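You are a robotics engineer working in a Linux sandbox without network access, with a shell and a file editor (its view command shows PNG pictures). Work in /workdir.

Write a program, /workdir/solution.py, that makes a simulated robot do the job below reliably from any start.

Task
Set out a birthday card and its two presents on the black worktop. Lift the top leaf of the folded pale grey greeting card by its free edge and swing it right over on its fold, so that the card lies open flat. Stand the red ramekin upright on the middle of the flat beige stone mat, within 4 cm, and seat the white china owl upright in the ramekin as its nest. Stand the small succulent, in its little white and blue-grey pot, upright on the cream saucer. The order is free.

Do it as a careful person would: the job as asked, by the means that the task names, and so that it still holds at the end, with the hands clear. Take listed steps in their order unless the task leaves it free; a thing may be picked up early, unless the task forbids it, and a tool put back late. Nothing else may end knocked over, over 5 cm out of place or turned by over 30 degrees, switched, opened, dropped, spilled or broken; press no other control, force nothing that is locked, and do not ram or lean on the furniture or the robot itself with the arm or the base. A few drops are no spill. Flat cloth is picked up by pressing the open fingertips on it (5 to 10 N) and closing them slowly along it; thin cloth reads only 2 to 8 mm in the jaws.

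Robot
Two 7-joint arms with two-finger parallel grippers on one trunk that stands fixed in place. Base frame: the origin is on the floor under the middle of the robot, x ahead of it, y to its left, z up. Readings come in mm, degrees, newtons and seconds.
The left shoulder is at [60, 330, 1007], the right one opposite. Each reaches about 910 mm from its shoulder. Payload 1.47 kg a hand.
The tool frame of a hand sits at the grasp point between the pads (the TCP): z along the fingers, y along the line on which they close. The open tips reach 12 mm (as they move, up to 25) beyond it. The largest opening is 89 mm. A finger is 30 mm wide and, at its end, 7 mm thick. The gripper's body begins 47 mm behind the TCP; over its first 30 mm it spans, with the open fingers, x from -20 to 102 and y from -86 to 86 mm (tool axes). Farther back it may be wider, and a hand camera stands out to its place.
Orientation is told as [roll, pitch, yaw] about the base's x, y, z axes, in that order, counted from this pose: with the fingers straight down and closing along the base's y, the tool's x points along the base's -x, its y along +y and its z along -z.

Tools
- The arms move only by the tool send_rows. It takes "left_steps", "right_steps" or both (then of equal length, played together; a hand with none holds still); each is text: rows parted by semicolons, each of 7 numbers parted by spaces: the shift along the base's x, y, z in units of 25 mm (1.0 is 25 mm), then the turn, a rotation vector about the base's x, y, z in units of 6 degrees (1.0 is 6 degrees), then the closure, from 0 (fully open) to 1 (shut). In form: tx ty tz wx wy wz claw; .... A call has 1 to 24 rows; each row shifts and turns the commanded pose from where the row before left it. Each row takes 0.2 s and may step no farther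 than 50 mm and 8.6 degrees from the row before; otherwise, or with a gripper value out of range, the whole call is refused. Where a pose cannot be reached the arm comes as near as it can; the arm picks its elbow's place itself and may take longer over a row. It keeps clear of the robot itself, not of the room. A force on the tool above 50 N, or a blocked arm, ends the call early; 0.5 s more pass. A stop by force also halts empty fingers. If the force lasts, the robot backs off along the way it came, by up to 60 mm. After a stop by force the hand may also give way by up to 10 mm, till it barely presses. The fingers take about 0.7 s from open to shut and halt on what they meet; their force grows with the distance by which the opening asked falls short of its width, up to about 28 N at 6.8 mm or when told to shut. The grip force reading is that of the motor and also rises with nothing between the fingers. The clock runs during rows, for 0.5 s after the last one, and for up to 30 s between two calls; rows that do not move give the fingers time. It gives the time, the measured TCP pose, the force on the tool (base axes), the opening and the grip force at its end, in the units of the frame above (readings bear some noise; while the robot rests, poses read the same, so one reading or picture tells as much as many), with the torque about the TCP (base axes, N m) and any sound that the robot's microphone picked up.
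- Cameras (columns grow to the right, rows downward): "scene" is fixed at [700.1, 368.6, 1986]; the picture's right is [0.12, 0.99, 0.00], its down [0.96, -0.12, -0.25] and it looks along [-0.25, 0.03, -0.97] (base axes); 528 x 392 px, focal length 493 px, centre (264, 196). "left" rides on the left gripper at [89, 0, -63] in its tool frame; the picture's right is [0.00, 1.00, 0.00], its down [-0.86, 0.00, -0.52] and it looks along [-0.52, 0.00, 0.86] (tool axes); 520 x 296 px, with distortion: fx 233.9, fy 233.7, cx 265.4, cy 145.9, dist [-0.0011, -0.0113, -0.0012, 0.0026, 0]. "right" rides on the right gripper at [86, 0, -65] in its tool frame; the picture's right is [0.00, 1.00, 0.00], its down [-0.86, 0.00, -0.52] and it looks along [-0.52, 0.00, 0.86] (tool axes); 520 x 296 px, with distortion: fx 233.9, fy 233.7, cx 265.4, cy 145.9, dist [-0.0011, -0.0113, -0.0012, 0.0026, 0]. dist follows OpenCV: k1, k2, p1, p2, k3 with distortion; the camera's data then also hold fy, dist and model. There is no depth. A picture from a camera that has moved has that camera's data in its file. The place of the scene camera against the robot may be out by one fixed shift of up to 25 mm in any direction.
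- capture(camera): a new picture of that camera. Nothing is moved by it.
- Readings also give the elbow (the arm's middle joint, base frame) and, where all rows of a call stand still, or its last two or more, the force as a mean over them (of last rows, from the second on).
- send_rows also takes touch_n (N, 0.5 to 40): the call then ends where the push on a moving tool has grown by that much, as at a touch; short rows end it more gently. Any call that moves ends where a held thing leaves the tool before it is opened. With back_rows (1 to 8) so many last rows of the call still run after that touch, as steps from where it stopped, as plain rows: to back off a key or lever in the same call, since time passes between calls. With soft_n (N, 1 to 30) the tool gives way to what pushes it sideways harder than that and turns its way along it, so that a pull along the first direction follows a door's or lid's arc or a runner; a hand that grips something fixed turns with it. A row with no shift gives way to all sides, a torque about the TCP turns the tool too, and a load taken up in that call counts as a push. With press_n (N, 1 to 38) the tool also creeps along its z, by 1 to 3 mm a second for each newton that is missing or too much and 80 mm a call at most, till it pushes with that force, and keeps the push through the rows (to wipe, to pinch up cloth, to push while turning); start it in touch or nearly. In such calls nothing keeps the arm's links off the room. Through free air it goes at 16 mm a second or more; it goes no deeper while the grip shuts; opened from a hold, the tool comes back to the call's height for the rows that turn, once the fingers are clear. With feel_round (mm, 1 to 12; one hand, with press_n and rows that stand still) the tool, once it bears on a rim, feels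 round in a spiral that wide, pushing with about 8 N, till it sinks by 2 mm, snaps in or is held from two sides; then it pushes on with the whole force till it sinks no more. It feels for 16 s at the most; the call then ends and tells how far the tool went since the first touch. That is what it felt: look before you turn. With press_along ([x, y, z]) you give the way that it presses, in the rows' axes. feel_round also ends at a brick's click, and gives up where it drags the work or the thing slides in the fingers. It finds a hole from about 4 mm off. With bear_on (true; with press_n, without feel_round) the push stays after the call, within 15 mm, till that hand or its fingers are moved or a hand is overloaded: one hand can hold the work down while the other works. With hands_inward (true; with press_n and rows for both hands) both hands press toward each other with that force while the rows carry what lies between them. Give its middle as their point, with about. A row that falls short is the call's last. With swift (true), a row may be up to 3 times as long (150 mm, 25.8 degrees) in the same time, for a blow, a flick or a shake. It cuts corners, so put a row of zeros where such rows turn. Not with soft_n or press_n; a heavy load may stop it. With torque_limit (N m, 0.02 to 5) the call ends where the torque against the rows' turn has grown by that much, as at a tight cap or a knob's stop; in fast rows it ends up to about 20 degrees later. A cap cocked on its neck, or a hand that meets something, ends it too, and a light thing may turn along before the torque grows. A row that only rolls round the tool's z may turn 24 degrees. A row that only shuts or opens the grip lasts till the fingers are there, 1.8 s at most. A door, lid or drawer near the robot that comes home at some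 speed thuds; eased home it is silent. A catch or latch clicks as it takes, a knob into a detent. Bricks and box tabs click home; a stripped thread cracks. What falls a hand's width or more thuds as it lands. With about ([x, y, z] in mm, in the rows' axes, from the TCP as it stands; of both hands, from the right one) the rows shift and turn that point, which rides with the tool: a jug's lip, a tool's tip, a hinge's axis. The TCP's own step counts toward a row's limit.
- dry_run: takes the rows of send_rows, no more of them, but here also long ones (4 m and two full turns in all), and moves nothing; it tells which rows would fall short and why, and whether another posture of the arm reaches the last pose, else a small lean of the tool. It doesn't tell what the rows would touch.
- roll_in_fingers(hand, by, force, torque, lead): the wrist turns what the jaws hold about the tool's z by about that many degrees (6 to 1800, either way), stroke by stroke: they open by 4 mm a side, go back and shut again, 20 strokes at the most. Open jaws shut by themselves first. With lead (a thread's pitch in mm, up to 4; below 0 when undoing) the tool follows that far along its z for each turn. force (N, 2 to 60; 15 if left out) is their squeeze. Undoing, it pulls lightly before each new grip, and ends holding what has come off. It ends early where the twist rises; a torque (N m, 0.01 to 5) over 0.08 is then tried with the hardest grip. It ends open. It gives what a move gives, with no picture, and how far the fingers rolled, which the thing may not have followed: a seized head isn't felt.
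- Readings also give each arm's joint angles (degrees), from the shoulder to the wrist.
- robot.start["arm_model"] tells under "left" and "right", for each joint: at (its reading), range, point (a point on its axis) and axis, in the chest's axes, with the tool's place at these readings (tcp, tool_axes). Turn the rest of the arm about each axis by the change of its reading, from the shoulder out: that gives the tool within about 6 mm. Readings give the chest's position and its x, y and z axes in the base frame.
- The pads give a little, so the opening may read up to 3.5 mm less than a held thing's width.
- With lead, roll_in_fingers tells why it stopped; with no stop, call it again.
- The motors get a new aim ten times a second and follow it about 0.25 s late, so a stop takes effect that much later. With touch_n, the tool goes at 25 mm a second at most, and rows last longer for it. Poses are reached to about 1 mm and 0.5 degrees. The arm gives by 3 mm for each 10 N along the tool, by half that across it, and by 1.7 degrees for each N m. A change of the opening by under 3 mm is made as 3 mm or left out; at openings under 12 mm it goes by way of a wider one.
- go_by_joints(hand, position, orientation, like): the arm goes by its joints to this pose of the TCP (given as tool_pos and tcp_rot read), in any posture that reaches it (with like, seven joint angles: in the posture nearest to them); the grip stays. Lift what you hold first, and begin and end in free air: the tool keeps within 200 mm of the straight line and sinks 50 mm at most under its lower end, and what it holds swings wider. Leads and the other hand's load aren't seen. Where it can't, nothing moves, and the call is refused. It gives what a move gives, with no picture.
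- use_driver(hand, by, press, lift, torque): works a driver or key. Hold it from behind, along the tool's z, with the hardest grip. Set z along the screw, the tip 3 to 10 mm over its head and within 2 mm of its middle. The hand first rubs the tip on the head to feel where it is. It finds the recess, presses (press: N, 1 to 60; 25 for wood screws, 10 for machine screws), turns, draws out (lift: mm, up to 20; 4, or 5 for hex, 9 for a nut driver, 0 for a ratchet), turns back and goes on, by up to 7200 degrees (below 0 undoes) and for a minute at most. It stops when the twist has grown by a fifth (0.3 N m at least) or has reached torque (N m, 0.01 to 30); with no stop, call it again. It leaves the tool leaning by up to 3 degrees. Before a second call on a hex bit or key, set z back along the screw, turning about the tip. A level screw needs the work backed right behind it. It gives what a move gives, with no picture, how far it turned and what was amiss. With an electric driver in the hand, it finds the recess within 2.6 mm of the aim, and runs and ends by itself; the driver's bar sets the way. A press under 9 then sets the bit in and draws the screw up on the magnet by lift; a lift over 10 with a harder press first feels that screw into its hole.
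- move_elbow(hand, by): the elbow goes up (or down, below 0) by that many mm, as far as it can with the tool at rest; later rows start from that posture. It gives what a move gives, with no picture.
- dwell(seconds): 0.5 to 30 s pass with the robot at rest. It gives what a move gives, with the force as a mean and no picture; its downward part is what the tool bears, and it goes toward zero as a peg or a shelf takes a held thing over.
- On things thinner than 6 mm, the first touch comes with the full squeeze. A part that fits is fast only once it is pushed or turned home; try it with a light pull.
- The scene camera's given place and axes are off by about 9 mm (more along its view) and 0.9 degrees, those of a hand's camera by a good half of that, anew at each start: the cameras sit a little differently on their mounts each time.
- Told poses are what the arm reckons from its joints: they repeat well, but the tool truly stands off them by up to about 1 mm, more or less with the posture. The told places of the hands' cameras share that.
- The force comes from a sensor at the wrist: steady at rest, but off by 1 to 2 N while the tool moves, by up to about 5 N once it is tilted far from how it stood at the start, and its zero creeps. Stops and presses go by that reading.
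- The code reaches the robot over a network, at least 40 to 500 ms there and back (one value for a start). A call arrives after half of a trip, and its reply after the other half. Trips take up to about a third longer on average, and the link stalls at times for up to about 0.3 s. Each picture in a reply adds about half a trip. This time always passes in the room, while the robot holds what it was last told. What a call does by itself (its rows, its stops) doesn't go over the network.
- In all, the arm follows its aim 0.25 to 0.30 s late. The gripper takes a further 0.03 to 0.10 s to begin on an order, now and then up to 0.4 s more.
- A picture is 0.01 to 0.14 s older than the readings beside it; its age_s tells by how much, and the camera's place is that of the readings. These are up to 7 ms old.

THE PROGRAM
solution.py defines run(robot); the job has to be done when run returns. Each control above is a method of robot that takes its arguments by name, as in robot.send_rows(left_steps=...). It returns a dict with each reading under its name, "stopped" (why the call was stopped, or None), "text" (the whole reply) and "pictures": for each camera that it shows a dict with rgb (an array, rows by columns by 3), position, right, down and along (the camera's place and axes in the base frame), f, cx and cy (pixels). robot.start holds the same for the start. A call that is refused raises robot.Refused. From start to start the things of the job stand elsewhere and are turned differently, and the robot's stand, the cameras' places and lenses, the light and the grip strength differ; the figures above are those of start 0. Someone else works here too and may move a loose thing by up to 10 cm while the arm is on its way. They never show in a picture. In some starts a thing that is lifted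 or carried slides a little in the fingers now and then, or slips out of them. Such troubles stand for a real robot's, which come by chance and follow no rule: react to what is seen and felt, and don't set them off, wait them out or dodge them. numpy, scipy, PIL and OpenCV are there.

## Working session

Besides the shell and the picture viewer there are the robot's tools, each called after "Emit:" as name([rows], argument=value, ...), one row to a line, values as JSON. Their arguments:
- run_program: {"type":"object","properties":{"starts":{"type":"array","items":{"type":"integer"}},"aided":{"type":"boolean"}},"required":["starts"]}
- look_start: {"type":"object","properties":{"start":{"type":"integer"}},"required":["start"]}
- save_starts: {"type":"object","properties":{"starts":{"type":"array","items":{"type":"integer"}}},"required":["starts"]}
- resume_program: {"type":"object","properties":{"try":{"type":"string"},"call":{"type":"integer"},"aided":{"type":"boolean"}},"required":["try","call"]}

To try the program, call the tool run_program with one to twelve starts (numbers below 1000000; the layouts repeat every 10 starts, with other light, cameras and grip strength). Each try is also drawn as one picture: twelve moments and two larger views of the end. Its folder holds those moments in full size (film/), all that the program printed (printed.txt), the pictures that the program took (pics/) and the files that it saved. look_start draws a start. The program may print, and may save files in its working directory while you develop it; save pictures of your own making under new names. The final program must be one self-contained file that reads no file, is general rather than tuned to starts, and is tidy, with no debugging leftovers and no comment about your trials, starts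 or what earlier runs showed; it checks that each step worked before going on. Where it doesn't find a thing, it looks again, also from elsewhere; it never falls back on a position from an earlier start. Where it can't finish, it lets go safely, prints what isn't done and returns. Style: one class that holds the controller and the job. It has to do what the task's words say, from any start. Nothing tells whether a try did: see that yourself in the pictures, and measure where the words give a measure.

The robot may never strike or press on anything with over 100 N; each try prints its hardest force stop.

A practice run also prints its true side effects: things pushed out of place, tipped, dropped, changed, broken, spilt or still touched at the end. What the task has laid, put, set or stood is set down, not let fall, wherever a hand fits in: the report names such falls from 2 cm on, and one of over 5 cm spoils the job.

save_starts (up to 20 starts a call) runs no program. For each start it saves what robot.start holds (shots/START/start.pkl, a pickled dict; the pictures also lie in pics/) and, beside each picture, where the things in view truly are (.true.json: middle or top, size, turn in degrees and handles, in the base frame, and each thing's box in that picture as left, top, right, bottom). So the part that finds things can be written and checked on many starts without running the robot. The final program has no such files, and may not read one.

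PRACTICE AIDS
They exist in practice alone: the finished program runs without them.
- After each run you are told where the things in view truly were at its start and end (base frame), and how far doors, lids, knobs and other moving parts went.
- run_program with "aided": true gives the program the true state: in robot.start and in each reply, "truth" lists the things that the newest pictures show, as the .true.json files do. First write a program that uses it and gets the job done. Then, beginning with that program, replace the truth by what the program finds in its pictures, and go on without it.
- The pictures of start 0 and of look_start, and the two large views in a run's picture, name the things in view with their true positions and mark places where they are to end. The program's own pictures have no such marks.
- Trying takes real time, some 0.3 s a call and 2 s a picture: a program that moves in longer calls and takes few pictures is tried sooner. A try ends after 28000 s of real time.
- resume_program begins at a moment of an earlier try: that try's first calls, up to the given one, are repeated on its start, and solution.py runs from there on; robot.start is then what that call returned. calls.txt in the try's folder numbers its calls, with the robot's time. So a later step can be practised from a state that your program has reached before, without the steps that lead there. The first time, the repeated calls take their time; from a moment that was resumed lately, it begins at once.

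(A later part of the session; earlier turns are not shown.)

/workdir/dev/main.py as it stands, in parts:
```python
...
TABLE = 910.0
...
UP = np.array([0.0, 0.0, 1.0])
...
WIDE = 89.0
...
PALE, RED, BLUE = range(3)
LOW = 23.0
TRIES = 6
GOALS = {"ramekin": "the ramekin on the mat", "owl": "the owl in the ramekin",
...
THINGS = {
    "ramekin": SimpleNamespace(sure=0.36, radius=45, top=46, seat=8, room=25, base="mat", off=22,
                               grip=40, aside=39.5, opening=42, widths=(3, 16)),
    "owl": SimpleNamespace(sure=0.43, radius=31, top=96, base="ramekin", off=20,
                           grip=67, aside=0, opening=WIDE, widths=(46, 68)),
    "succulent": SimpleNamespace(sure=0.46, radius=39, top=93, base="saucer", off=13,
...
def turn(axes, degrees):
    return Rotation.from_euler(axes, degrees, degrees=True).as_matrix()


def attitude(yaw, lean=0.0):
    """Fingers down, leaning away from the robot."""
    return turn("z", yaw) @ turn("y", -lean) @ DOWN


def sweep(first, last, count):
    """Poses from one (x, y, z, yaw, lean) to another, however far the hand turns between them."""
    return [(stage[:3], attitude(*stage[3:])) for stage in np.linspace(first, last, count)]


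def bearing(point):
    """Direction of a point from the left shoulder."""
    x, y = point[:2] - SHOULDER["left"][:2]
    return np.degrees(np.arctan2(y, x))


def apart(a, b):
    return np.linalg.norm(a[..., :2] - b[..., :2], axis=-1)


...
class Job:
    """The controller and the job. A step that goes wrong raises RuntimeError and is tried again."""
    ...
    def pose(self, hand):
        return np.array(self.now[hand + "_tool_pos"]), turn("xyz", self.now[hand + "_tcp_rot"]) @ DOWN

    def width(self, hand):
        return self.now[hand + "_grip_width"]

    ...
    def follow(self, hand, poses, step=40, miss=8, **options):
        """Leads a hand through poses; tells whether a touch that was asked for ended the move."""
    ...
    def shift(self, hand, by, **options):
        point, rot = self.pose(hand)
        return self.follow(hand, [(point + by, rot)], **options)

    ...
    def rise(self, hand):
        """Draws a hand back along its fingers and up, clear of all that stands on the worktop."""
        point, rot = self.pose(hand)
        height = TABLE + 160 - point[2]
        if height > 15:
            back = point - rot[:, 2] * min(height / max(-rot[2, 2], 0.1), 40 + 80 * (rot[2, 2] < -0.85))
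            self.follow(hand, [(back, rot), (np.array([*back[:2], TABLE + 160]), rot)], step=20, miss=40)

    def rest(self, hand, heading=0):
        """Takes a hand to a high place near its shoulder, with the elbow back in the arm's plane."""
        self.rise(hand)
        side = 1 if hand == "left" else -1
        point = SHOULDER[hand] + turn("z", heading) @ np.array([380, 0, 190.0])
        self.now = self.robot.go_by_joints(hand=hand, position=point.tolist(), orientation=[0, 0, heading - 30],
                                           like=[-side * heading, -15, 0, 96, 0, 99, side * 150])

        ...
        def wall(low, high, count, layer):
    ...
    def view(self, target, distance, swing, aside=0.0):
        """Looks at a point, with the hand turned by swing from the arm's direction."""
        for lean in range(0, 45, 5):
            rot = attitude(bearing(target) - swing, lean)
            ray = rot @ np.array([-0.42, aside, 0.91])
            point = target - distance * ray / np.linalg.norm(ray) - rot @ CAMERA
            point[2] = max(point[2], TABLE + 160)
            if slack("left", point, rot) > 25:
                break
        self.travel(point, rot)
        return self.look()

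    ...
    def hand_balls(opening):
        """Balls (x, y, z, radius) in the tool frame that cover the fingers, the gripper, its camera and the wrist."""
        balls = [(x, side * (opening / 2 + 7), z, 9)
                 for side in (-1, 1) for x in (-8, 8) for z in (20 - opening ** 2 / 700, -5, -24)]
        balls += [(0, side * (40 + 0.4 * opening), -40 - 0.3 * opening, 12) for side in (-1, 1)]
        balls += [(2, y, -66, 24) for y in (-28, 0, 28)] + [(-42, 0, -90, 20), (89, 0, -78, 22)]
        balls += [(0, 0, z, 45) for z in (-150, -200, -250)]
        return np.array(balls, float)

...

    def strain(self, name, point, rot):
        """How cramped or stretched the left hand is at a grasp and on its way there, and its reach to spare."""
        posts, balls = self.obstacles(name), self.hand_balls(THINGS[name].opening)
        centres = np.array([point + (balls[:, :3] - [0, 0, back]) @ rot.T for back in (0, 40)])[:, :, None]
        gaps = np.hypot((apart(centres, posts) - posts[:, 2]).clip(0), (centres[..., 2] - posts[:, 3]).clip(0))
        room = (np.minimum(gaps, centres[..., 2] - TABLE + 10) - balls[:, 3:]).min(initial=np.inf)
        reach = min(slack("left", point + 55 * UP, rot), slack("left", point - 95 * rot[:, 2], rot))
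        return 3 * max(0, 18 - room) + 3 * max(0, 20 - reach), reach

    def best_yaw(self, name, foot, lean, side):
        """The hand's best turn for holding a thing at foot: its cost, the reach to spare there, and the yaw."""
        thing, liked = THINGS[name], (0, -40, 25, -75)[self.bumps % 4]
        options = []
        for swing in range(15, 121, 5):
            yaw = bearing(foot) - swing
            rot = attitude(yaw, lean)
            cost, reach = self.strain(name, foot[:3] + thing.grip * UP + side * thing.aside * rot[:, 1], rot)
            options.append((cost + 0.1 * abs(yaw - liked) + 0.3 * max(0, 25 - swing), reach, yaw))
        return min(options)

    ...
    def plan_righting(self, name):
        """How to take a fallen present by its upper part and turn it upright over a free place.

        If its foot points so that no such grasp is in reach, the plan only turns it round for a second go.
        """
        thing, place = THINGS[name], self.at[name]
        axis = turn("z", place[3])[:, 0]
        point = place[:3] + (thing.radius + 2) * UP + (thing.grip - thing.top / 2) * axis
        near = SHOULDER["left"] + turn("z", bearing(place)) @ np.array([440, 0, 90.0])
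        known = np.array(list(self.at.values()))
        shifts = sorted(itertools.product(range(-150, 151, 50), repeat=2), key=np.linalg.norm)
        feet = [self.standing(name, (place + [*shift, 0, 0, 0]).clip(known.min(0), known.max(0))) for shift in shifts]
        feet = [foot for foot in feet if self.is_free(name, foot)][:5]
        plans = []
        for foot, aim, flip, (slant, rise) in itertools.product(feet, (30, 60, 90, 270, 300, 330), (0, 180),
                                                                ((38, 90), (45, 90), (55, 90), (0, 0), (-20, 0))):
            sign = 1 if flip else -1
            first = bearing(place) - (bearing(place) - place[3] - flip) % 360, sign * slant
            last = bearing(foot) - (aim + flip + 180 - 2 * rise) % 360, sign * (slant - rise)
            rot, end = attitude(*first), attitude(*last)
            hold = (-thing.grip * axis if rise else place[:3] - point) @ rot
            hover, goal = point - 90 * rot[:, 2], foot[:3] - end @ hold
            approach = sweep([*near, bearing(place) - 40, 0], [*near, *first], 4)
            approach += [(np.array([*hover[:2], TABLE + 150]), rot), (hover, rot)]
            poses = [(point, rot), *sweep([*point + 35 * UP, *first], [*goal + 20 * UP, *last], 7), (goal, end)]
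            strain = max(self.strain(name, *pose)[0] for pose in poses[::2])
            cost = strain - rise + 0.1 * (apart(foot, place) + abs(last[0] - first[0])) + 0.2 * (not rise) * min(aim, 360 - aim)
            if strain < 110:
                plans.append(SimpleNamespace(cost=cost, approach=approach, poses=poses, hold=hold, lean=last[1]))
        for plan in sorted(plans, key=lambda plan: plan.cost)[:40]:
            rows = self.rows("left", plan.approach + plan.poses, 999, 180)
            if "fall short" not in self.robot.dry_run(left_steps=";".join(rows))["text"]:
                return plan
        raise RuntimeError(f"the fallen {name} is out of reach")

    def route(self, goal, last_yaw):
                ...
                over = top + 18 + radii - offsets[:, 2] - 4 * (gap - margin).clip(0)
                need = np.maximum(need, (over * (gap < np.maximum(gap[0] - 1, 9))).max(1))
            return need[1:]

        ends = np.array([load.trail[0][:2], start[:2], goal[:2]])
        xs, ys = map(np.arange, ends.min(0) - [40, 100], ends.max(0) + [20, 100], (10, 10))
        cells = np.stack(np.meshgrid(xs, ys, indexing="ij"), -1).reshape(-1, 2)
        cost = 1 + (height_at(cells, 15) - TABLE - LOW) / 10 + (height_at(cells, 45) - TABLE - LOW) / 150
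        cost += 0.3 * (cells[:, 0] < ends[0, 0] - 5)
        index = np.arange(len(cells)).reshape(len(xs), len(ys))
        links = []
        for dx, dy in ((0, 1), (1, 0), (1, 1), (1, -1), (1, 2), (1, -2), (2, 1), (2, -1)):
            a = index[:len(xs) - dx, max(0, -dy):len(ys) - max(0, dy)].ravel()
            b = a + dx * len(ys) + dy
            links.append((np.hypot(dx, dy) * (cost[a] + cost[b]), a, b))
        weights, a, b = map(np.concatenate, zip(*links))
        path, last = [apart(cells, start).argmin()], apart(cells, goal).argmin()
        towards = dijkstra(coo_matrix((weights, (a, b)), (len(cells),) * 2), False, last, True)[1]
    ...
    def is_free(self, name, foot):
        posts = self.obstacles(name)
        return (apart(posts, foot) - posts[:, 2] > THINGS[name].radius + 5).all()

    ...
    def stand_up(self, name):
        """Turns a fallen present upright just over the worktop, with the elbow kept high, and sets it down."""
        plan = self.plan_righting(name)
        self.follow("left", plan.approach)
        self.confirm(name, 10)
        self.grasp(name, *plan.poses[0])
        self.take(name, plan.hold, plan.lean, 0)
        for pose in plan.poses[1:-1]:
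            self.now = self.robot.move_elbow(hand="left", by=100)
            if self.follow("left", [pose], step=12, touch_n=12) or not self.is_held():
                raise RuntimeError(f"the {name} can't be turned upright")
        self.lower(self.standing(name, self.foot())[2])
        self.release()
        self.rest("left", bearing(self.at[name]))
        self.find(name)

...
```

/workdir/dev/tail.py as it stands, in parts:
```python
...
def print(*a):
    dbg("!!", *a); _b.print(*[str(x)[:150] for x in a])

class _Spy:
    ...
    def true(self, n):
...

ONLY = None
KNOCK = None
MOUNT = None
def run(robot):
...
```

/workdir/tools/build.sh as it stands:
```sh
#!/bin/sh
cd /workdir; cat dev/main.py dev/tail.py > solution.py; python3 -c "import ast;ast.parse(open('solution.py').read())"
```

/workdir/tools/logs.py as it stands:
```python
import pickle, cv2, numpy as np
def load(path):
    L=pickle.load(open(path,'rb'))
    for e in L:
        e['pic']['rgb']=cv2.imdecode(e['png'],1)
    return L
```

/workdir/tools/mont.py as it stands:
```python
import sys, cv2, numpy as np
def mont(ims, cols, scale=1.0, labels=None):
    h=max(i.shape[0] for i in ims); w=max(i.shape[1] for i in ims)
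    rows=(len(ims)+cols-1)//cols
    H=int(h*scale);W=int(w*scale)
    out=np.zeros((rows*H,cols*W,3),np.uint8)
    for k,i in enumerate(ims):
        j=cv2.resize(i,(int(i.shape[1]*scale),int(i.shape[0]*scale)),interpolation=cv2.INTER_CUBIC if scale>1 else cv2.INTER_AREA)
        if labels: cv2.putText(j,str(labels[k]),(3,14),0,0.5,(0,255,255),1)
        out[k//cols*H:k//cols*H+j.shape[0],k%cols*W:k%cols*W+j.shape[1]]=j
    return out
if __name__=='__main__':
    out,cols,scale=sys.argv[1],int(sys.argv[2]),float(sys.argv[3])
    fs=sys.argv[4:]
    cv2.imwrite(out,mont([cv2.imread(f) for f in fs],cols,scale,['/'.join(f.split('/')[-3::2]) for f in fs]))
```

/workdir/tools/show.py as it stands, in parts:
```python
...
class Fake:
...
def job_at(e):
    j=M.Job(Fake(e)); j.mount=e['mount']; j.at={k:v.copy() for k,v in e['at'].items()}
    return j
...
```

View /workdir/view/a.png

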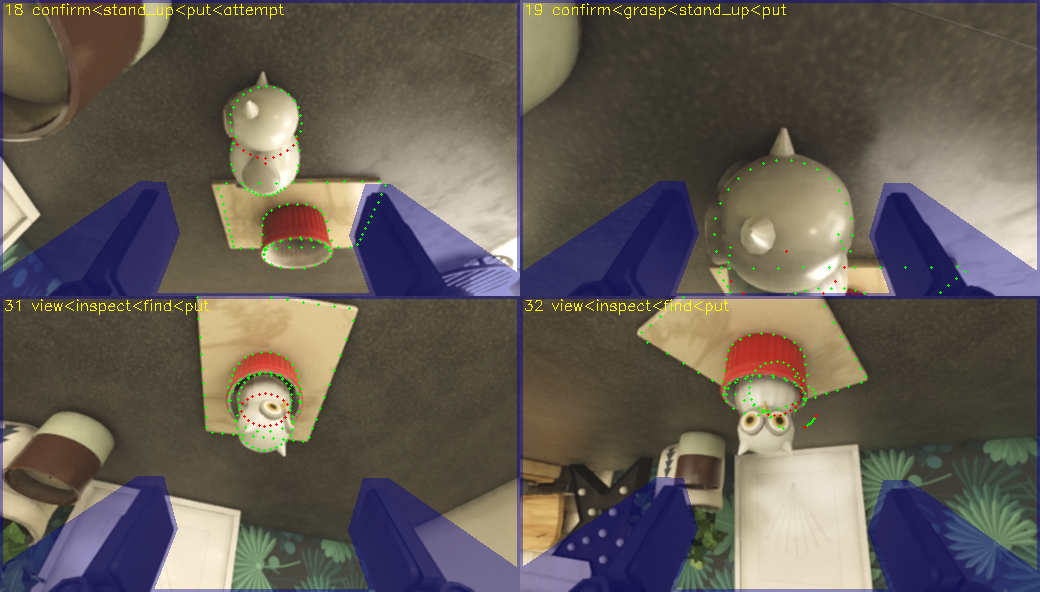

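```bash
cd /workdir; grep -v "spot\|cand" runs/018_start74/dbg.txt | cut -c1-260 | sed -n 12,60p; tail -32 runs/018_start74/calls.txt; python3 - <<'EOF'
import json,glob
seen={}
for f in sorted(glob.glob('/workdir/shots/*/pics/*.true.json')):
    st=f.split('/')[3]
    for t in json.load(open(f))['things']:
        if any(k in t['name'] for k in ('ivy','candle','lamp','jar','frame','print','picture')) or t['name']=='greeting card':
            seen.setdefault(int(st),{})[t['name']]=(t.get('centre'),t.get('size'))
for k in sorted(seen)[:10]: print(k,seen[k])
EOF
```

```text
    posture owl [646.  647.2 910.  -76.9  90. ] 0.74 true {'name': 'white china owl', 'centre': [646.0, 648.0, 940.0], 'size': [62.0, 62.0, 96.0], 'yaw': -3.0, 'tilt': 93, 'foot_top_z': [901.0, 979.0]}
#11 t=216.8 view<inspect<find<attempt [ 393.5  207.3 1129.5] j3 7.7
#12 t=219.6 view<inspect<find<attempt [ 373.3  193.5 1130.7] j3 13.5
#13 t=225.2 view<inspect<find<put [ 505.8  770.3 1111.9] j3 -22.5
#14 t=228.4 view<inspect<find<put [ 590.3  640.4 1131.4] j3 -17.5
    posture owl [646.2 646.8 910.  -76.9  90. ] 0.74 true {'name': 'white china owl', 'centre': [646.0, 648.0, 940.0], 'size': [62.0, 62.0, 96.0], 'yaw': -3.0, 'tilt': 93, 'foot_top_z': [901.0, 979.0]}
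    dry every row is in reach
righting owl [646.  647.2 910.  -77.4  90. ] [([650.0, 629.0, 943.0], [-0.0, 55.0, -77.0]), ([596.0, 597.0, 977.0], [0.0, -35.0, -64.0])] [0, 0, 0, 0, 15, 22, 8, 0, 0] 2.0s
!! Trouble: stopped in row 1 (left hand): the force on the tool passed its limit at 50 N (the readings are from after the stop); the commanded pose is now the measured one
#15 t=249.0 survey<overview<overview<attempt [ 353.8  255.6 1286.8] j3 7.4
#16 t=251.5 survey<overview<overview<attempt [ 340.7  444.6 1287.5] j3 -6.9
#17 t=254.0 survey<overview<overview<attempt [ 220.6  586.6 1286.8] j3 -21.6
#18 t=258.0 view<inspect<find<put [ 505.1  771.3 1112. ] j3 -26.6
#19 t=260.5 view<inspect<find<put [ 590.8  637.5 1132. ] j3 -21.5
    posture owl [645.9 647.4 910.  -76.9  90. ] 0.74 true {'name': 'white china owl', 'centre': [646.0, 648.0, 940.0], 'size': [62.0, 62.0, 96.0], 'yaw': -3.0, 'tilt': 93, 'foot_top_z': [901.0, 979.0]}
    dry every row is in reach
righting owl [646.1 647.4 910.  -77.   90. ] [([650.0, 629.0, 943.0], [-0.0, 55.0, -77.0]), ([596.0, 597.0, 977.0], [-0.0, -35.0, -63.0])] [0, 0, 0, 0, 17, 22, 8, 0, 0] 1.9s
!! Trouble: the left hand fell short
#20 t=278.1 survey<overview<overview<attempt [ 354.8  255.8 1286.7] j3 7.7
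#21 t=280.6 survey<overview<overview<attempt [ 340.5  443.6 1287.7] j3 -6.1
#22 t=283.1 survey<overview<overview<attempt [ 220.6  586.7 1287.1] j3 -19.3
!! Not done: the owl in the ramekin
END t 288.0 pictures 23 cpu 32
108 228.4 s send_rows
109 228.8 s capture
110 232.1 s dry_run
111 238.7 s send_rows
112 240.1 s send_rows
113 241.3 s go_by_joints
114 244.2 s send_rows
115 247.2 s go_by_joints
116 249.0 s send_rows
117 249.3 s capture
118 251.5 s send_rows
119 251.8 s capture
120 254.0 s send_rows
121 254.4 s capture
122 258.0 s send_rows
123 258.4 s capture
124 260.5 s send_rows
125 260.9 s capture
126 264.0 s dry_run
127 269.7 s send_rows
128 270.9 s send_rows
129 272.0 s go_by_joints
130 274.2 s send_rows
131 276.4 s go_by_joints
132 278.1 s send_rows
133 278.5 s capture
134 280.6 s send_rows
135 281.0 s capture
136 283.1 s send_rows
137 283.5 s capture
138 286.4 s go_by_joints
139 288.0 s go_by_joints
0 {'greeting card': ([400.0, 207.0, 910.0], [105.0, 17.0, 147.0])}
1 {'greeting card': ([400.0, 157.0, 910.0], [105.0, 17.0, 147.0])}
2 {'greeting card': ([400.0, 157.0, 910.0], [105.0, 17.0, 147.0])}
3 {'greeting card': ([350.0, 157.0, 910.0], [105.0, 17.0, 147.0])}
4 {'greeting card': ([400.0, 207.0, 910.0], [105.0, 17.0, 147.0])}
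5 {'greeting card': ([400.0, 257.0, 910.0], [105.0, 17.0, 147.0])}
6 {'greeting card': ([450.0, 207.0, 910.0], [105.0, 17.0, 147.0])}
7 {'greeting card': ([450.0, 157.0, 910.0], [105.0, 17.0, 147.0])}
8 {'greeting card': ([400.0, 207.0, 910.0], [105.0, 17.0, 147.0])}
9 {'greeting card': ([400.0, 207.0, 910.0], [105.0, 17.0, 147.0]), 'two-tone candle jar': ([777.0, 561.0, 965.0], [94.0, 94.0, 110.0])}
```

View /workdir/runs/018_start74/film.png

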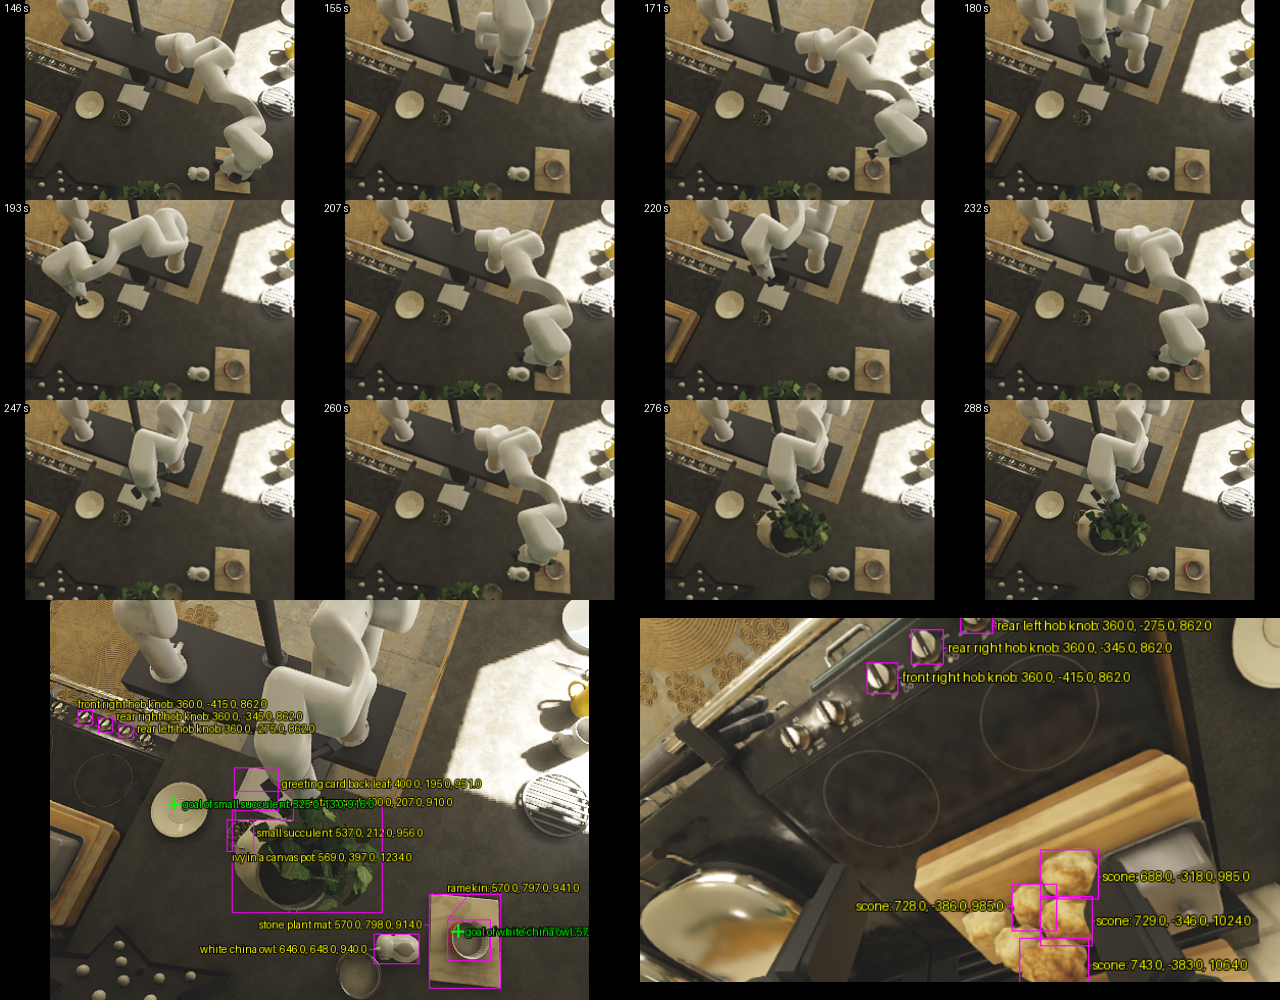

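```bash
cd /workdir; python3 - <<'EOF'
import sys,glob,json; sys.path.insert(0,'tools')
from logs import load
import numpy as np
for r in ('017_start74','014_start72','014_start63'):
    L=load(f'runs/{r}/log.pkl'); T=L[-1]['truth']
    print(r,'hinge',T['leaf']['pivot'])
    for n,t in T.items():
        if 'centre' in t and t['centre'][0]>600 and t['centre'][1]>-100: print('   ',n,t['centre'],t['size'],t.get('foot_top_z'),t.get('yaw'))
print()
for st in range(10):
    d={}
    for f in glob.glob(f'/workdir/shots/{st}/pics/*.true.json')+glob.glob(f'/workdir/shots/{st+10}/pics/*.true.json'):
        for t in json.load(open(f))['things']:
            d[t['name']]=t.get('centre') or t.get('top')
    c=np.array(d['greeting card'][:2])-[0,74]
    print(st,'hinge',c,{k.split()[-1]:(np.array(d[k][:2]).astype(int).tolist(),(np.array(d[k][:2])-c).astype(int).tolist()) for k in ('white china owl','small succulent','ramekin','stone plant mat','saucer') if k in d})
EOF
python3 - <<'EOF'
import sys,glob; sys.path.insert(0,'/workdir/tools')
from logs import load
import numpy as np
for f in sorted(glob.glob('/workdir/runs/01[34]_*/log.pkl')):
    L=load(f); h=[e['truth']['leaf']['pivot'] for e in L if 'leaf' in e['truth']][0]
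    P=np.array([e['state']['left_tool_pos'] for e in L]); i=P[:,0].argmax()
    print(f.split('/')[-2],h[:2],'max x',P[i],L[i]['tag'][:30],'rel',(P[i,:2]-h[:2]).round())
EOF
```

```text
017_start74 hinge [400.0, 133.0, 911.0]
    two-tone candle jar [777.0, 561.0, 965.0] [94.0, 94.0, 110.0] [910.0, 1020.0] -90.0
    ivy in a canvas pot [845.0, 465.0, 1076.0] [285.0, 206.0, 331.0] [910.0, 1241.0] -94.0
013_start61 [400.0, 83.0] max x [ 617.6  -27.9 1001.9] watch_load<watch_load<carry<pu rel [ 218. -111.]
013_start62 [400.0, 83.0] max x [649.2  64.9 999.6] watch_load<watch_load<carry<pu rel [249. -18.]
013_start63 [350.0, 83.0] max x [ 631.   455.3 1083.7] confirm<pick<put<attempt rel [281. 372.]
013_start65 [400.0, 183.0] max x [678.  349.4 992.3] watch_load<watch_load<carry<pu rel [278. 166.]
013_start66 [450.0, 133.0] max x [705.2 392.6 962.9] confirm<pick<put<attempt rel [255. 260.]
013_start67 [450.0, 83.0] max x [720.4 199.4 993.8] watch_load<watch_load<carry<pu rel [270. 116.]
014_start63 [350.0, 83.0] max x [ 632.4  504.6 1008.6] watch_load<watch_load<carry<pu rel [282. 422.]
014_start68 [400.0, 133.0] max x [ 631.9  340.  1070.4] view<calibrate<calibrate<attem rel [232. 207.]
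014_start69 [400.0, 133.0] max x [ 649.6  172.1 1070.5] view<calibrate<calibrate<attem rel [250.  39.]
014_start70 [400.0, 133.0] max x [679.2 184.9 999.4] watch_load<watch_load<carry<pu rel [279.  52.]
014_start72 [400.0, 83.0] max x [ 647.2   64.  1000.7] watch_load<watch_load<carry<pu rel [247. -19.]
014_start74 [400.0, 133.0] max x [ 726.6  475.9 1121.6] view<inspect<find<attempt rel [327. 343.]Traceback (most recent call last):
  File "<stdin>", line 8, in <module>
KeyError: 'size'
```

```bash
cd /workdir; ls runs/018_start74/film; python3 - <<'EOF'
import sys; sys.path.insert(0,'/workdir/tools')
from logs import load
from mont import mont
import cv2, numpy as np
L=load('/workdir/runs/017_start74/log.pkl')
ims=[np.ascontiguousarray(L[i]['pic']['rgb'][...,::-1]) for i in (6,10,11,12)]
cv2.imwrite('/workdir/view/a.png',mont(ims,2,1.0,[f"{i} {L[i]['state']['left_tool_pos']}" for i in (6,10,11,12)]))
EOF
```

```text
00_146s.png
01_155s.png
02_171s.png
03_180s.png
04_193s.png
05_207s.png
06_220s.png
07_232s.png
08_247s.png
09_260s.png
10_276s.png
11_288s.png
```

View /workdir/view/a.png

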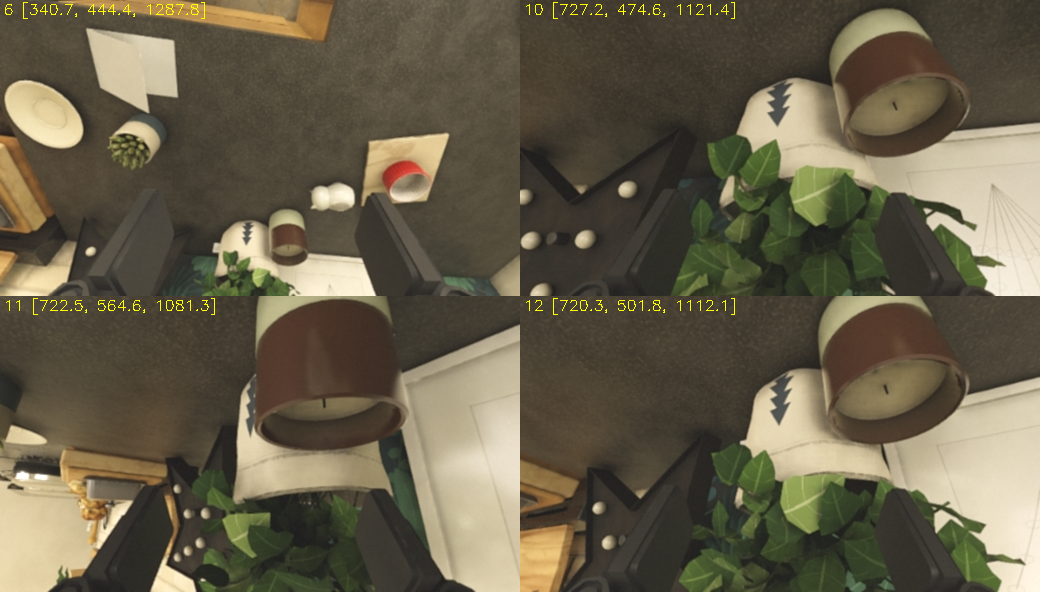

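```bash
cd /workdir; python3 - <<'EOF'
import sys,glob,json; sys.path.insert(0,'tools')
from logs import load
import numpy as np
for st in range(10):
    d={}
    for f in glob.glob(f'/workdir/shots/{st}/pics/*.true.json')+glob.glob(f'/workdir/shots/{st+10}/pics/*.true.json'):
        for t in json.load(open(f))['things']:
            d[t['name']]=t.get('centre') or t.get('top')
    c=np.array(d['greeting card'][:2])-[0,74]
    print(st,'hinge',c,{k.split()[-1]:(np.array(d[k][:2]).astype(int).tolist(),(np.array(d[k][:2])-c).astype(int).tolist()) for k in ('white china owl','small succulent','ramekin','stone plant mat','saucer') if k in d})
seen={}
for f in sorted(glob.glob('/workdir/runs/01[3-8]_*/log.pkl')):
    L=load(f); h=np.array([e['truth']['leaf']['pivot'] for e in L if 'leaf' in e['truth']][0])
    for n,t in L[0]['truth'].items()|set() if False else L[min(12,len(L)-1)]['truth'].items():
        if 'size' in t and n not in ('owl','succulent','ramekin','mat','card','leaf','saucer'): seen.setdefault(n,((np.array(t['centre'])-[*h[:2],910]).round().tolist(),t['size'],t.get('yaw')))
for n,v in seen.items(): print(n,v)
EOF
cat > tools/over.py <<'EOF'
import sys,glob; sys.path.insert(0,'/workdir/tools')
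from show import *
for f in sorted(sum((glob.glob('/workdir/runs/'+p+'/log.pkl') for p in sys.argv[1:]),[])):
    L=load(f); h=[e['truth']['leaf']['pivot'] for e in L if 'leaf' in e['truth']][0]
    out=[]
    for i,e in enumerate(L):
        j=M.Job(Fake(e)); p,R=j.pose('left'); b=j.hand_balls(j.width('left')); c=p+b[:,:3]@R.T; k=(c[:,0]+b[:,3]).argmax()
        out.append((round(c[k,0]+b[k,3]-h[0]),round(c[k,1]-h[1]),round(c[k,2]-910),i,e['tag'][:22]))
    print(f.split('/')[-2],sorted(out)[::-1][:3])
EOF
python3 tools/over.py '013_*' '014_*'
```

```text
0 hinge [400. 133.] {'owl': ([672, 416], [272, 283]), 'succulent': ([560, 390], [160, 257]), 'ramekin': ([405, 435], [5, 302]), 'mat': ([540, 748], [140, 615]), 'saucer': ([682, 184], [282, 51])}
1 hinge [400.  83.] {'owl': ([533, 457], [133, 374]), 'succulent': ([544, 308], [144, 225]), 'ramekin': ([398, 358], [-2, 275]), 'mat': ([532, 660], [132, 577]), 'saucer': ([617, -29], [217, -112])}
2 hinge [400.  83.] {'owl': ([613, 456], [213, 373]), 'succulent': ([636, 343], [236, 260]), 'ramekin': ([476, 407], [76, 324]), 'mat': ([552, 748], [152, 665]), 'saucer': ([649, 63], [249, -20])}
3 hinge [350.  83.] {'owl': ([631, 456], [281, 373]), 'succulent': ([522, 316], [172, 233]), 'ramekin': ([326, 316], [-24, 233]), 'mat': ([464, 651], [114, 568]), 'saucer': ([627, -34], [277, -117])}
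4 hinge [400. 133.] {'owl': ([644, 514], [244, 381]), 'succulent': ([537, 212], [137, 79]), 'ramekin': ([454, 468], [54, 335]), 'mat': ([570, 798], [170, 665]), 'saucer': ([525, 13], [125, -120])}
5 hinge [400. 183.] {'owl': ([616, 523], [216, 340]), 'succulent': ([669, 416], [269, 233]), 'ramekin': ([426, 489], [26, 306]), 'mat': ([341, 723], [-59, 540]), 'saucer': ([657, 211], [257, 28])}
6 hinge [450. 133.] {'owl': ([558, 452], [108, 319]), 'succulent': ([704, 395], [254, 262]), 'ramekin': ([433, 464], [-17, 331]), 'mat': ([342, 651], [-108, 518]), 'saucer': ([661, 237], [211, 104])}
7 hinge [450.  83.] {'owl': ([633, 412], [183, 329]), 'succulent': ([720, 246], [270, 163]), 'ramekin': ([474, 419], [24, 336]), 'mat': ([479, 677], [29, 594]), 'saucer': ([643, 27], [193, -56])}
8 hinge [400. 133.] {'owl': ([673, 504], [273, 371]), 'succulent': ([568, 341], [168, 208]), 'ramekin': ([365, 375], [-35, 242]), 'mat': ([604, 716], [204, 583]), 'saucer': ([675, 107], [275, -26])}
9 hinge [400. 133.] {'owl': ([613, 461], [213, 328]), 'succulent': ([572, 194], [172, 61]), 'ramekin': ([355, 439], [-45, 306]), 'mat': ([294, 657], [-106, 524]), 'saucer': ([533, 12], [133, -121])}
grey butter dish cover ([365.0, -341.0, 100.0], [108.0, 142.0, 77.0], -88.0)
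two-tone candle jar ([377.0, 428.0, 55.0], [94.0, 94.0, 110.0], -90.0)
ivy in a canvas pot ([446.0, 327.0, 166.0], [285.0, 206.0, 331.0], -90.0)
grey butter dish ([365.0, -341.0, 64.0], [135.0, 170.0, 14.0], -88.0)
trivet ([-240.0, 797.0, 9.0], [180.0, 180.0, 18.0], -90.0)
black star lamp ([521.0, 18.0, 234.0], [495.0, 45.0, 470.0], -90.0)
thin serving board ([366.0, -451.0, 49.0], [365.0, 245.0, 16.0], -89.0)
white framed drawing ([563.0, 586.0, 191.0], [330.0, 20.0, 383.0], -90.0)
013_start61 [(283, -64, 155, 55, 'watch_load<watch_load<'), (249, -13, 292, 56, 'view<inspect<find<put'), (249, -14, 248, 46, 'view<inspect<find<put')]
013_start62 [(308, 37, 152, 53, 'watch_load<watch_load<'), (299, 111, 153, 52, 'watch_load<watch_load<'), (286, 172, 151, 51, 'watch_load<watch_load<')]
013_start63 [(344, -70, 153, 85, 'watch_load<watch_load<'), (342, 364, 264, 26, 'confirm<pick<put<attem'), (342, 363, 155, 27, 'confirm<pick<put<attem')]
013_start65 [(336, 150, 172, 42, 'watch_load<watch_load<'), (331, 218, 171, 41, 'watch_load<watch_load<'), (331, 218, 141, 40, 'confirm<pick<put<attem')]
013_start66 [(299, 252, 178, 50, 'watch_load<watch_load<'), (299, 251, 149, 49, 'confirm<pick<put<attem'), (292, 174, 187, 51, 'watch_load<watch_load<')]
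013_start67 [(315, 180, 146, 51, 'watch_load<watch_load<'), (314, 201, 45, 49, 'confirm<pick<put<attem'), (312, 149, 178, 50, 'watch_load<watch_load<')]
014_start63 [(344, 413, 189, 36, 'watch_load<watch_load<'), (343, 364, 262, 33, 'confirm<pick<put<attem'), (342, -70, 155, 63, 'watch_load<watch_load<')]
014_start68 [(318, 222, 227, 24, 'view<calibrate<calibra'), (318, 221, 227, 29, 'view<calibrate<calibra'), (318, 221, 226, 10, 'view<calibrate<calibra')]
014_start69 [(337, 32, 227, 18, 'view<calibrate<calibra'), (337, 32, 227, 10, 'view<calibrate<calibra'), (336, 33, 227, 28, 'view<calibrate<calibra')]
014_start70 [(327, 114, 152, 43, 'watch_load<watch_load<'), (320, 373, 194, 29, 'watch_load<watch_load<'), (320, 323, 194, 28, 'watch_load<watch_load<')]
014_start72 [(306, 36, 153, 53, 'watch_load<watch_load<'), (297, 110, 154, 52, 'watch_load<watch_load<'), (286, 62, 256, 44, 'view<inspect<find<put')]
014_start74 [(380, 453, 170, 45, 'view<inspect<find<atte'), (376, 462, 170, 55, 'view<inspect<find<atte'), (362, 410, 198, 46, 'view<inspect<find<atte')]
```

```bash
cd /workdir; python3 - <<'EOF'
s=open('dev/main.py').read()
def rep(a,b,n=1):
    global s
    assert s.count(a)==n,(s.count(a),a)
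    s=s.replace(a,b)
rep('''LOW = 23.0
''','''LOW = 23.0  # height at which a load is carried
ROAM = 590.0  # the empty hand goes no farther out than this except to grasp: tall things line the wall
''')
rep('''            point[2] = max(point[2], TABLE + 160)
''','''            point = point.clip([-np.inf, -np.inf, TABLE + 160], [ROAM, np.inf, np.inf])
''')
rep('''        self.rise(hand)
        side = 1''','''        self.rise(hand)
        beyond = self.pose(hand)[0][0] - (ROAM - 60)
        if beyond > 10:
            self.shift(hand, [-beyond, 0, 0], miss=np.inf)
        side = 1''')
rep('''        balls += [(0, 0, z, 45) for z in (-150, -200, -250)]
''','''        balls += [(0, 0, -150, 45), (0, 0, -200, 50), (0, 0, -250, 55)]
''')
rep('''    def strain(self, name, point, rot):''','''    def overhang(self, point, rot, opening):
        """How far each of the hand's balls stands out beyond the farthest thing, toward the wall."""
        balls = self.hand_balls(opening)
        return point[0] + balls[:, :3] @ rot[0] + balls[:, 3] - max(place[0] for place in (*self.at.values(), *self.home.values()))

    def strain(self, name, point, rot):''')
rep('''        return 3 * max(0, 18 - room) + 3 * max(0, 20 - reach), reach
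''','''        beyond = self.overhang(point, rot, THINGS[name].opening).max()
        return 3 * max(0, 18 - room) + 3 * max(0, 20 - reach) + 0.6 * max(0, beyond - 35), reach
''')
rep('''0.3 * max(0, 25 - swing)''','''0.8 * max(0, 25 - swing)''')
rep('''        cost += 0.3 * (cells[:, 0] < ends[0, 0] - 5)
''','''        depth = cells[:, 0] - min(place[0] for place in self.home.values())
        cost += np.where(depth < -5, 0.3, depth / 600)
''')
rep('''            strain = max(self.strain(name, *pose)[0] for pose in poses[::2])
            cost = strain - rise + 0.1 * (apart(foot, place) + abs(last[0] - first[0])) + 0.2 * (not rise) * min(aim, 360 - aim)
            if strain < 110:
                plans.append(SimpleNamespace(cost=cost, approach=approach, poses=poses, hold=hold, lean=last[1]))
''','''            if max(self.overhang(*pose, WIDE)[-3:].max() for pose in approach + poses) > 58:
                continue
            strains = [self.strain(name, *pose)[0] for pose in poses[::2]]
            cost = sum(strains) / 2 + 0.1 * (apart(foot, place) + abs(last[0] - first[0]))
            cost += 0 if rise else 90 + 0.3 * min(aim, 360 - aim)
            if max(strains) < 130:
                plans.append(SimpleNamespace(cost=cost, approach=approach, poses=poses, hold=hold, lean=last[1]))
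''')
rep('''            approach = sweep([*near, bearing(place) - 40, 0], [*near, *first], 4)
            approach += [(np.array([*hover[:2], TABLE + 150]), rot), (hover, rot)]
''','''            approach = sweep([*near, bearing(place) - 40, 0], [*near, *first], 4)
            approach += [(np.array([hover[0] - 50, hover[1], TABLE + 150]), rot), (hover, rot)]
''')
rep('''np.array([440, 0, 90.0])''','''np.array([380, 0, 90.0])''')
rep('''if self.is_free(name, foot)][:5]''','''if self.is_free(name, foot)][:7]''')
rep('''        self.follow("left", plan.approach)
''','''        self.follow("left", plan.approach[:-1])
        if self.follow("left", plan.approach[-1:], step=10, touch_n=6):
            raise RuntimeError(f"the hand touched something on its way to the {name}")
''')
open('dev/main.py','w').write(s)
EOF
sh tools/build.sh; M=$(grep -m1 "^mount" runs/014_start74/dbg.txt | sed 's/mount \(\[[^]]*\]\).*/\1/'); echo $M; sed -i "s/^MOUNT = None/MOUNT = $M/; s/^ONLY = None/ONLY = ['owl']/; s/^TRIES = 6/TRIES = 3/" solution.py
```

```text
[0.29, 3.39, 0.83, -0.03, -0.06, 0.59]
```

Emit:
resume_program(try="014_start74", call=76, aided=true)

```text
start 74: the program ran to its end; ended at 289 s after 70 calls; force stops 0; side effects: owl tipped; picture: runs/019_start74/film.png
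truly, at the start (base frame, mm): greeting card back leaf middle [400.0, 195.0, 951.0], turned to 31.9 degrees (shut 0.0, open 180.0); ramekin middle [454.0, 468.0, 933.0], turned 129.0 degrees; stone plant mat middle [570.0, 798.0, 914.0], turned 15.0 degrees; white china owl middle [644.0, 514.0, 958.0], turned 93.0 degrees; ramekin top [454.0, 468.0, 918.0], turned 129.0 degrees; small succulent middle [537.0, 212.0, 956.0], turned -53.0 degrees; saucer top [525.0, 13.0, 916.0], turned -11.0 degrees; saucer middle [525.0, 13.0, 920.0], turned -11.0 degrees; greeting card middle [400.0, 207.0, 910.0], turned 0.0 degrees; front left hob knob middle [360.0, -205.0, 862.0], turned to 0.0 degrees (shut 0.0, open -270.0); rear left hob knob middle [360.0, -275.0, 862.0], turned to 0.0 degrees (shut 0.0, open -270.0)
truly, at the end (base frame, mm): greeting card back leaf middle [400.0, 195.0, 951.0], turned to 31.9 degrees (shut 0.0, open 180.0); ramekin middle [570.0, 797.0, 941.0], turned 128.0 degrees; stone plant mat middle [570.0, 798.0, 914.0], turned 15.0 degrees; white china owl middle [646.0, 648.0, 940.0], turned -3.0 degrees; ramekin top [570.0, 797.0, 926.0], turned 128.0 degrees; small succulent middle [537.0, 212.0, 956.0], turned -53.0 degrees; saucer top [525.0, 13.0, 916.0], turned -11.0 degrees; greeting card middle [400.0, 207.0, 910.0], turned 0.0 degrees; scone middle [688.0, -318.0, 985.0]; scone middle [743.0, -383.0, 1064.0]; scone middle [729.0, -346.0, 1024.0]; rear right hob knob middle [360.0, -345.0, 862.0], turned to 0.0 degrees (shut 0.0, open -270.0); rear left hob knob middle [360.0, -275.0, 862.0], turned to 0.0 degrees (shut 0.0, open -270.0); front right hob knob middle [360.0, -415.0, 862.0], turned to 0.0 degrees (shut 0.0, open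 -270.0); scone middle [728.0, -386.0, 985.0]; front left hob knob middle [360.0, -205.0, 862.0], turned to 0.0 degrees (shut 0.0, open -270.0)
truly, parts that move: greeting card back leaf turns from 0 (shut) to 180 (open) degrees: 31.9 at the start, 31.9 to 31.9 on the way, 31.9 at the end; front left hob knob turns from 0 (shut) to -270 (open) degrees: 0 at the start, 0 to 0 on the way, 0 at the end; rear left hob knob turns from 0 (shut) to -270 (open) degrees: 0 at the start, 0 to 0 on the way, 0 at the end; rear right hob knob turns from 0 (shut) to -270 (open) degrees: 0 at the start, 0 to 0 on the way, 0 at the end; front right hob knob turns from 0 (shut) to -270 (open) degrees: 0 at the start, 0 to 0 on the way, 0 at the end
Trouble: the fallen owl is out of reach
Trouble: the fallen owl is out of reach
Trouble: the fallen owl is out of reach
Not done: the owl in the ramekin
```

```bash
cd /workdir; grep "dry\|righting\|Trouble" runs/019_start74/dbg.txt | cut -c1-200 | head -14; cat > /tmp/pr.py <<'EOF'
import sys; sys.path.insert(0,'/workdir/tools')
from show import *
from main import *
L=load('/workdir/runs/019_start74/log.pkl')
e=[e for e in L if 'put' in e['tag']][1]
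j=job_at(e); print(j.at)
place=j.at['owl']; place[3]=-77
axis=turn('z',place[3])[:,0]; point=place[:3]+33*UP+19*axis
for flip in (0,180):
  for slant in (38,45,55,0,-20):
    sign=1 if flip else -1
    rot=attitude(place[3]+flip,sign*slant)
    print(flip,slant,j.strain('owl',point,rot),j.overhang(point,rot,89)[-3:].max().round(),j.overhang(point-90*rot[:,2],rot,89)[-3:].max().round(),j.overhang(point,rot,89).max().round())
EOF
python3 /tmp/pr.py
```

```text
!! Trouble: the fallen owl is out of reach
!! Trouble: the fallen owl is out of reach
!! Trouble: the fallen owl is out of reach
{'mat': array([564.375  , 794.8125 , 910.     ,  15.34375,   0.     ]), 'ramekin': array([569.5625, 797.125 , 918.    ,   0.    ,   0.    ]), 'saucer': array([524.5625,  14.125 , 910.    ,   0.    ,   0.    ]), 'succulent': array([536.375 , 213.0625, 910.    ,   0.    ,   0.    ]), 'owl': array([646.6875, 647.3125, 910.    , -76.75  ,  90.    ]), 'card': array([ 3.996875e+02,  1.345000e+02,  9.100000e+02, -1.250000e-01,
        3.250000e+01])}
0 38 (np.float64(38.504385951874475), np.float64(44.31908707194134)) 94.0 106.0 99.0
0 45 (np.float64(39.32762608496203), np.float64(49.31867334095125)) 99.0 113.0 101.0
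0 55 (np.float64(42.20480942413128), np.float64(54.28308603413495)) 105.0 122.0 105.0
0 0 (np.float64(92.31553068294588), np.float64(0.2154458250774951)) 59.0 59.0 90.0
0 -20 (np.float64(177.81857087410023), np.float64(-29.311917715225604)) 40.0 33.0 85.0
180 38 (np.float64(38.504385951874475), np.float64(44.31908707194134)) 94.0 106.0 99.0
180 45 (np.float64(53.662149864118284), np.float64(49.31867334095125)) 99.0 113.0 101.0
180 55 (np.float64(117.70151914314721), np.float64(54.28308603413495)) 105.0 122.0 105.0
180 0 (np.float64(92.31553068294588), np.float64(0.2154458250774951)) 59.0 59.0 90.0
180 -20 (np.float64(177.81857087410023), np.float64(-29.311917715225604)) 40.0 33.0 85.0
```

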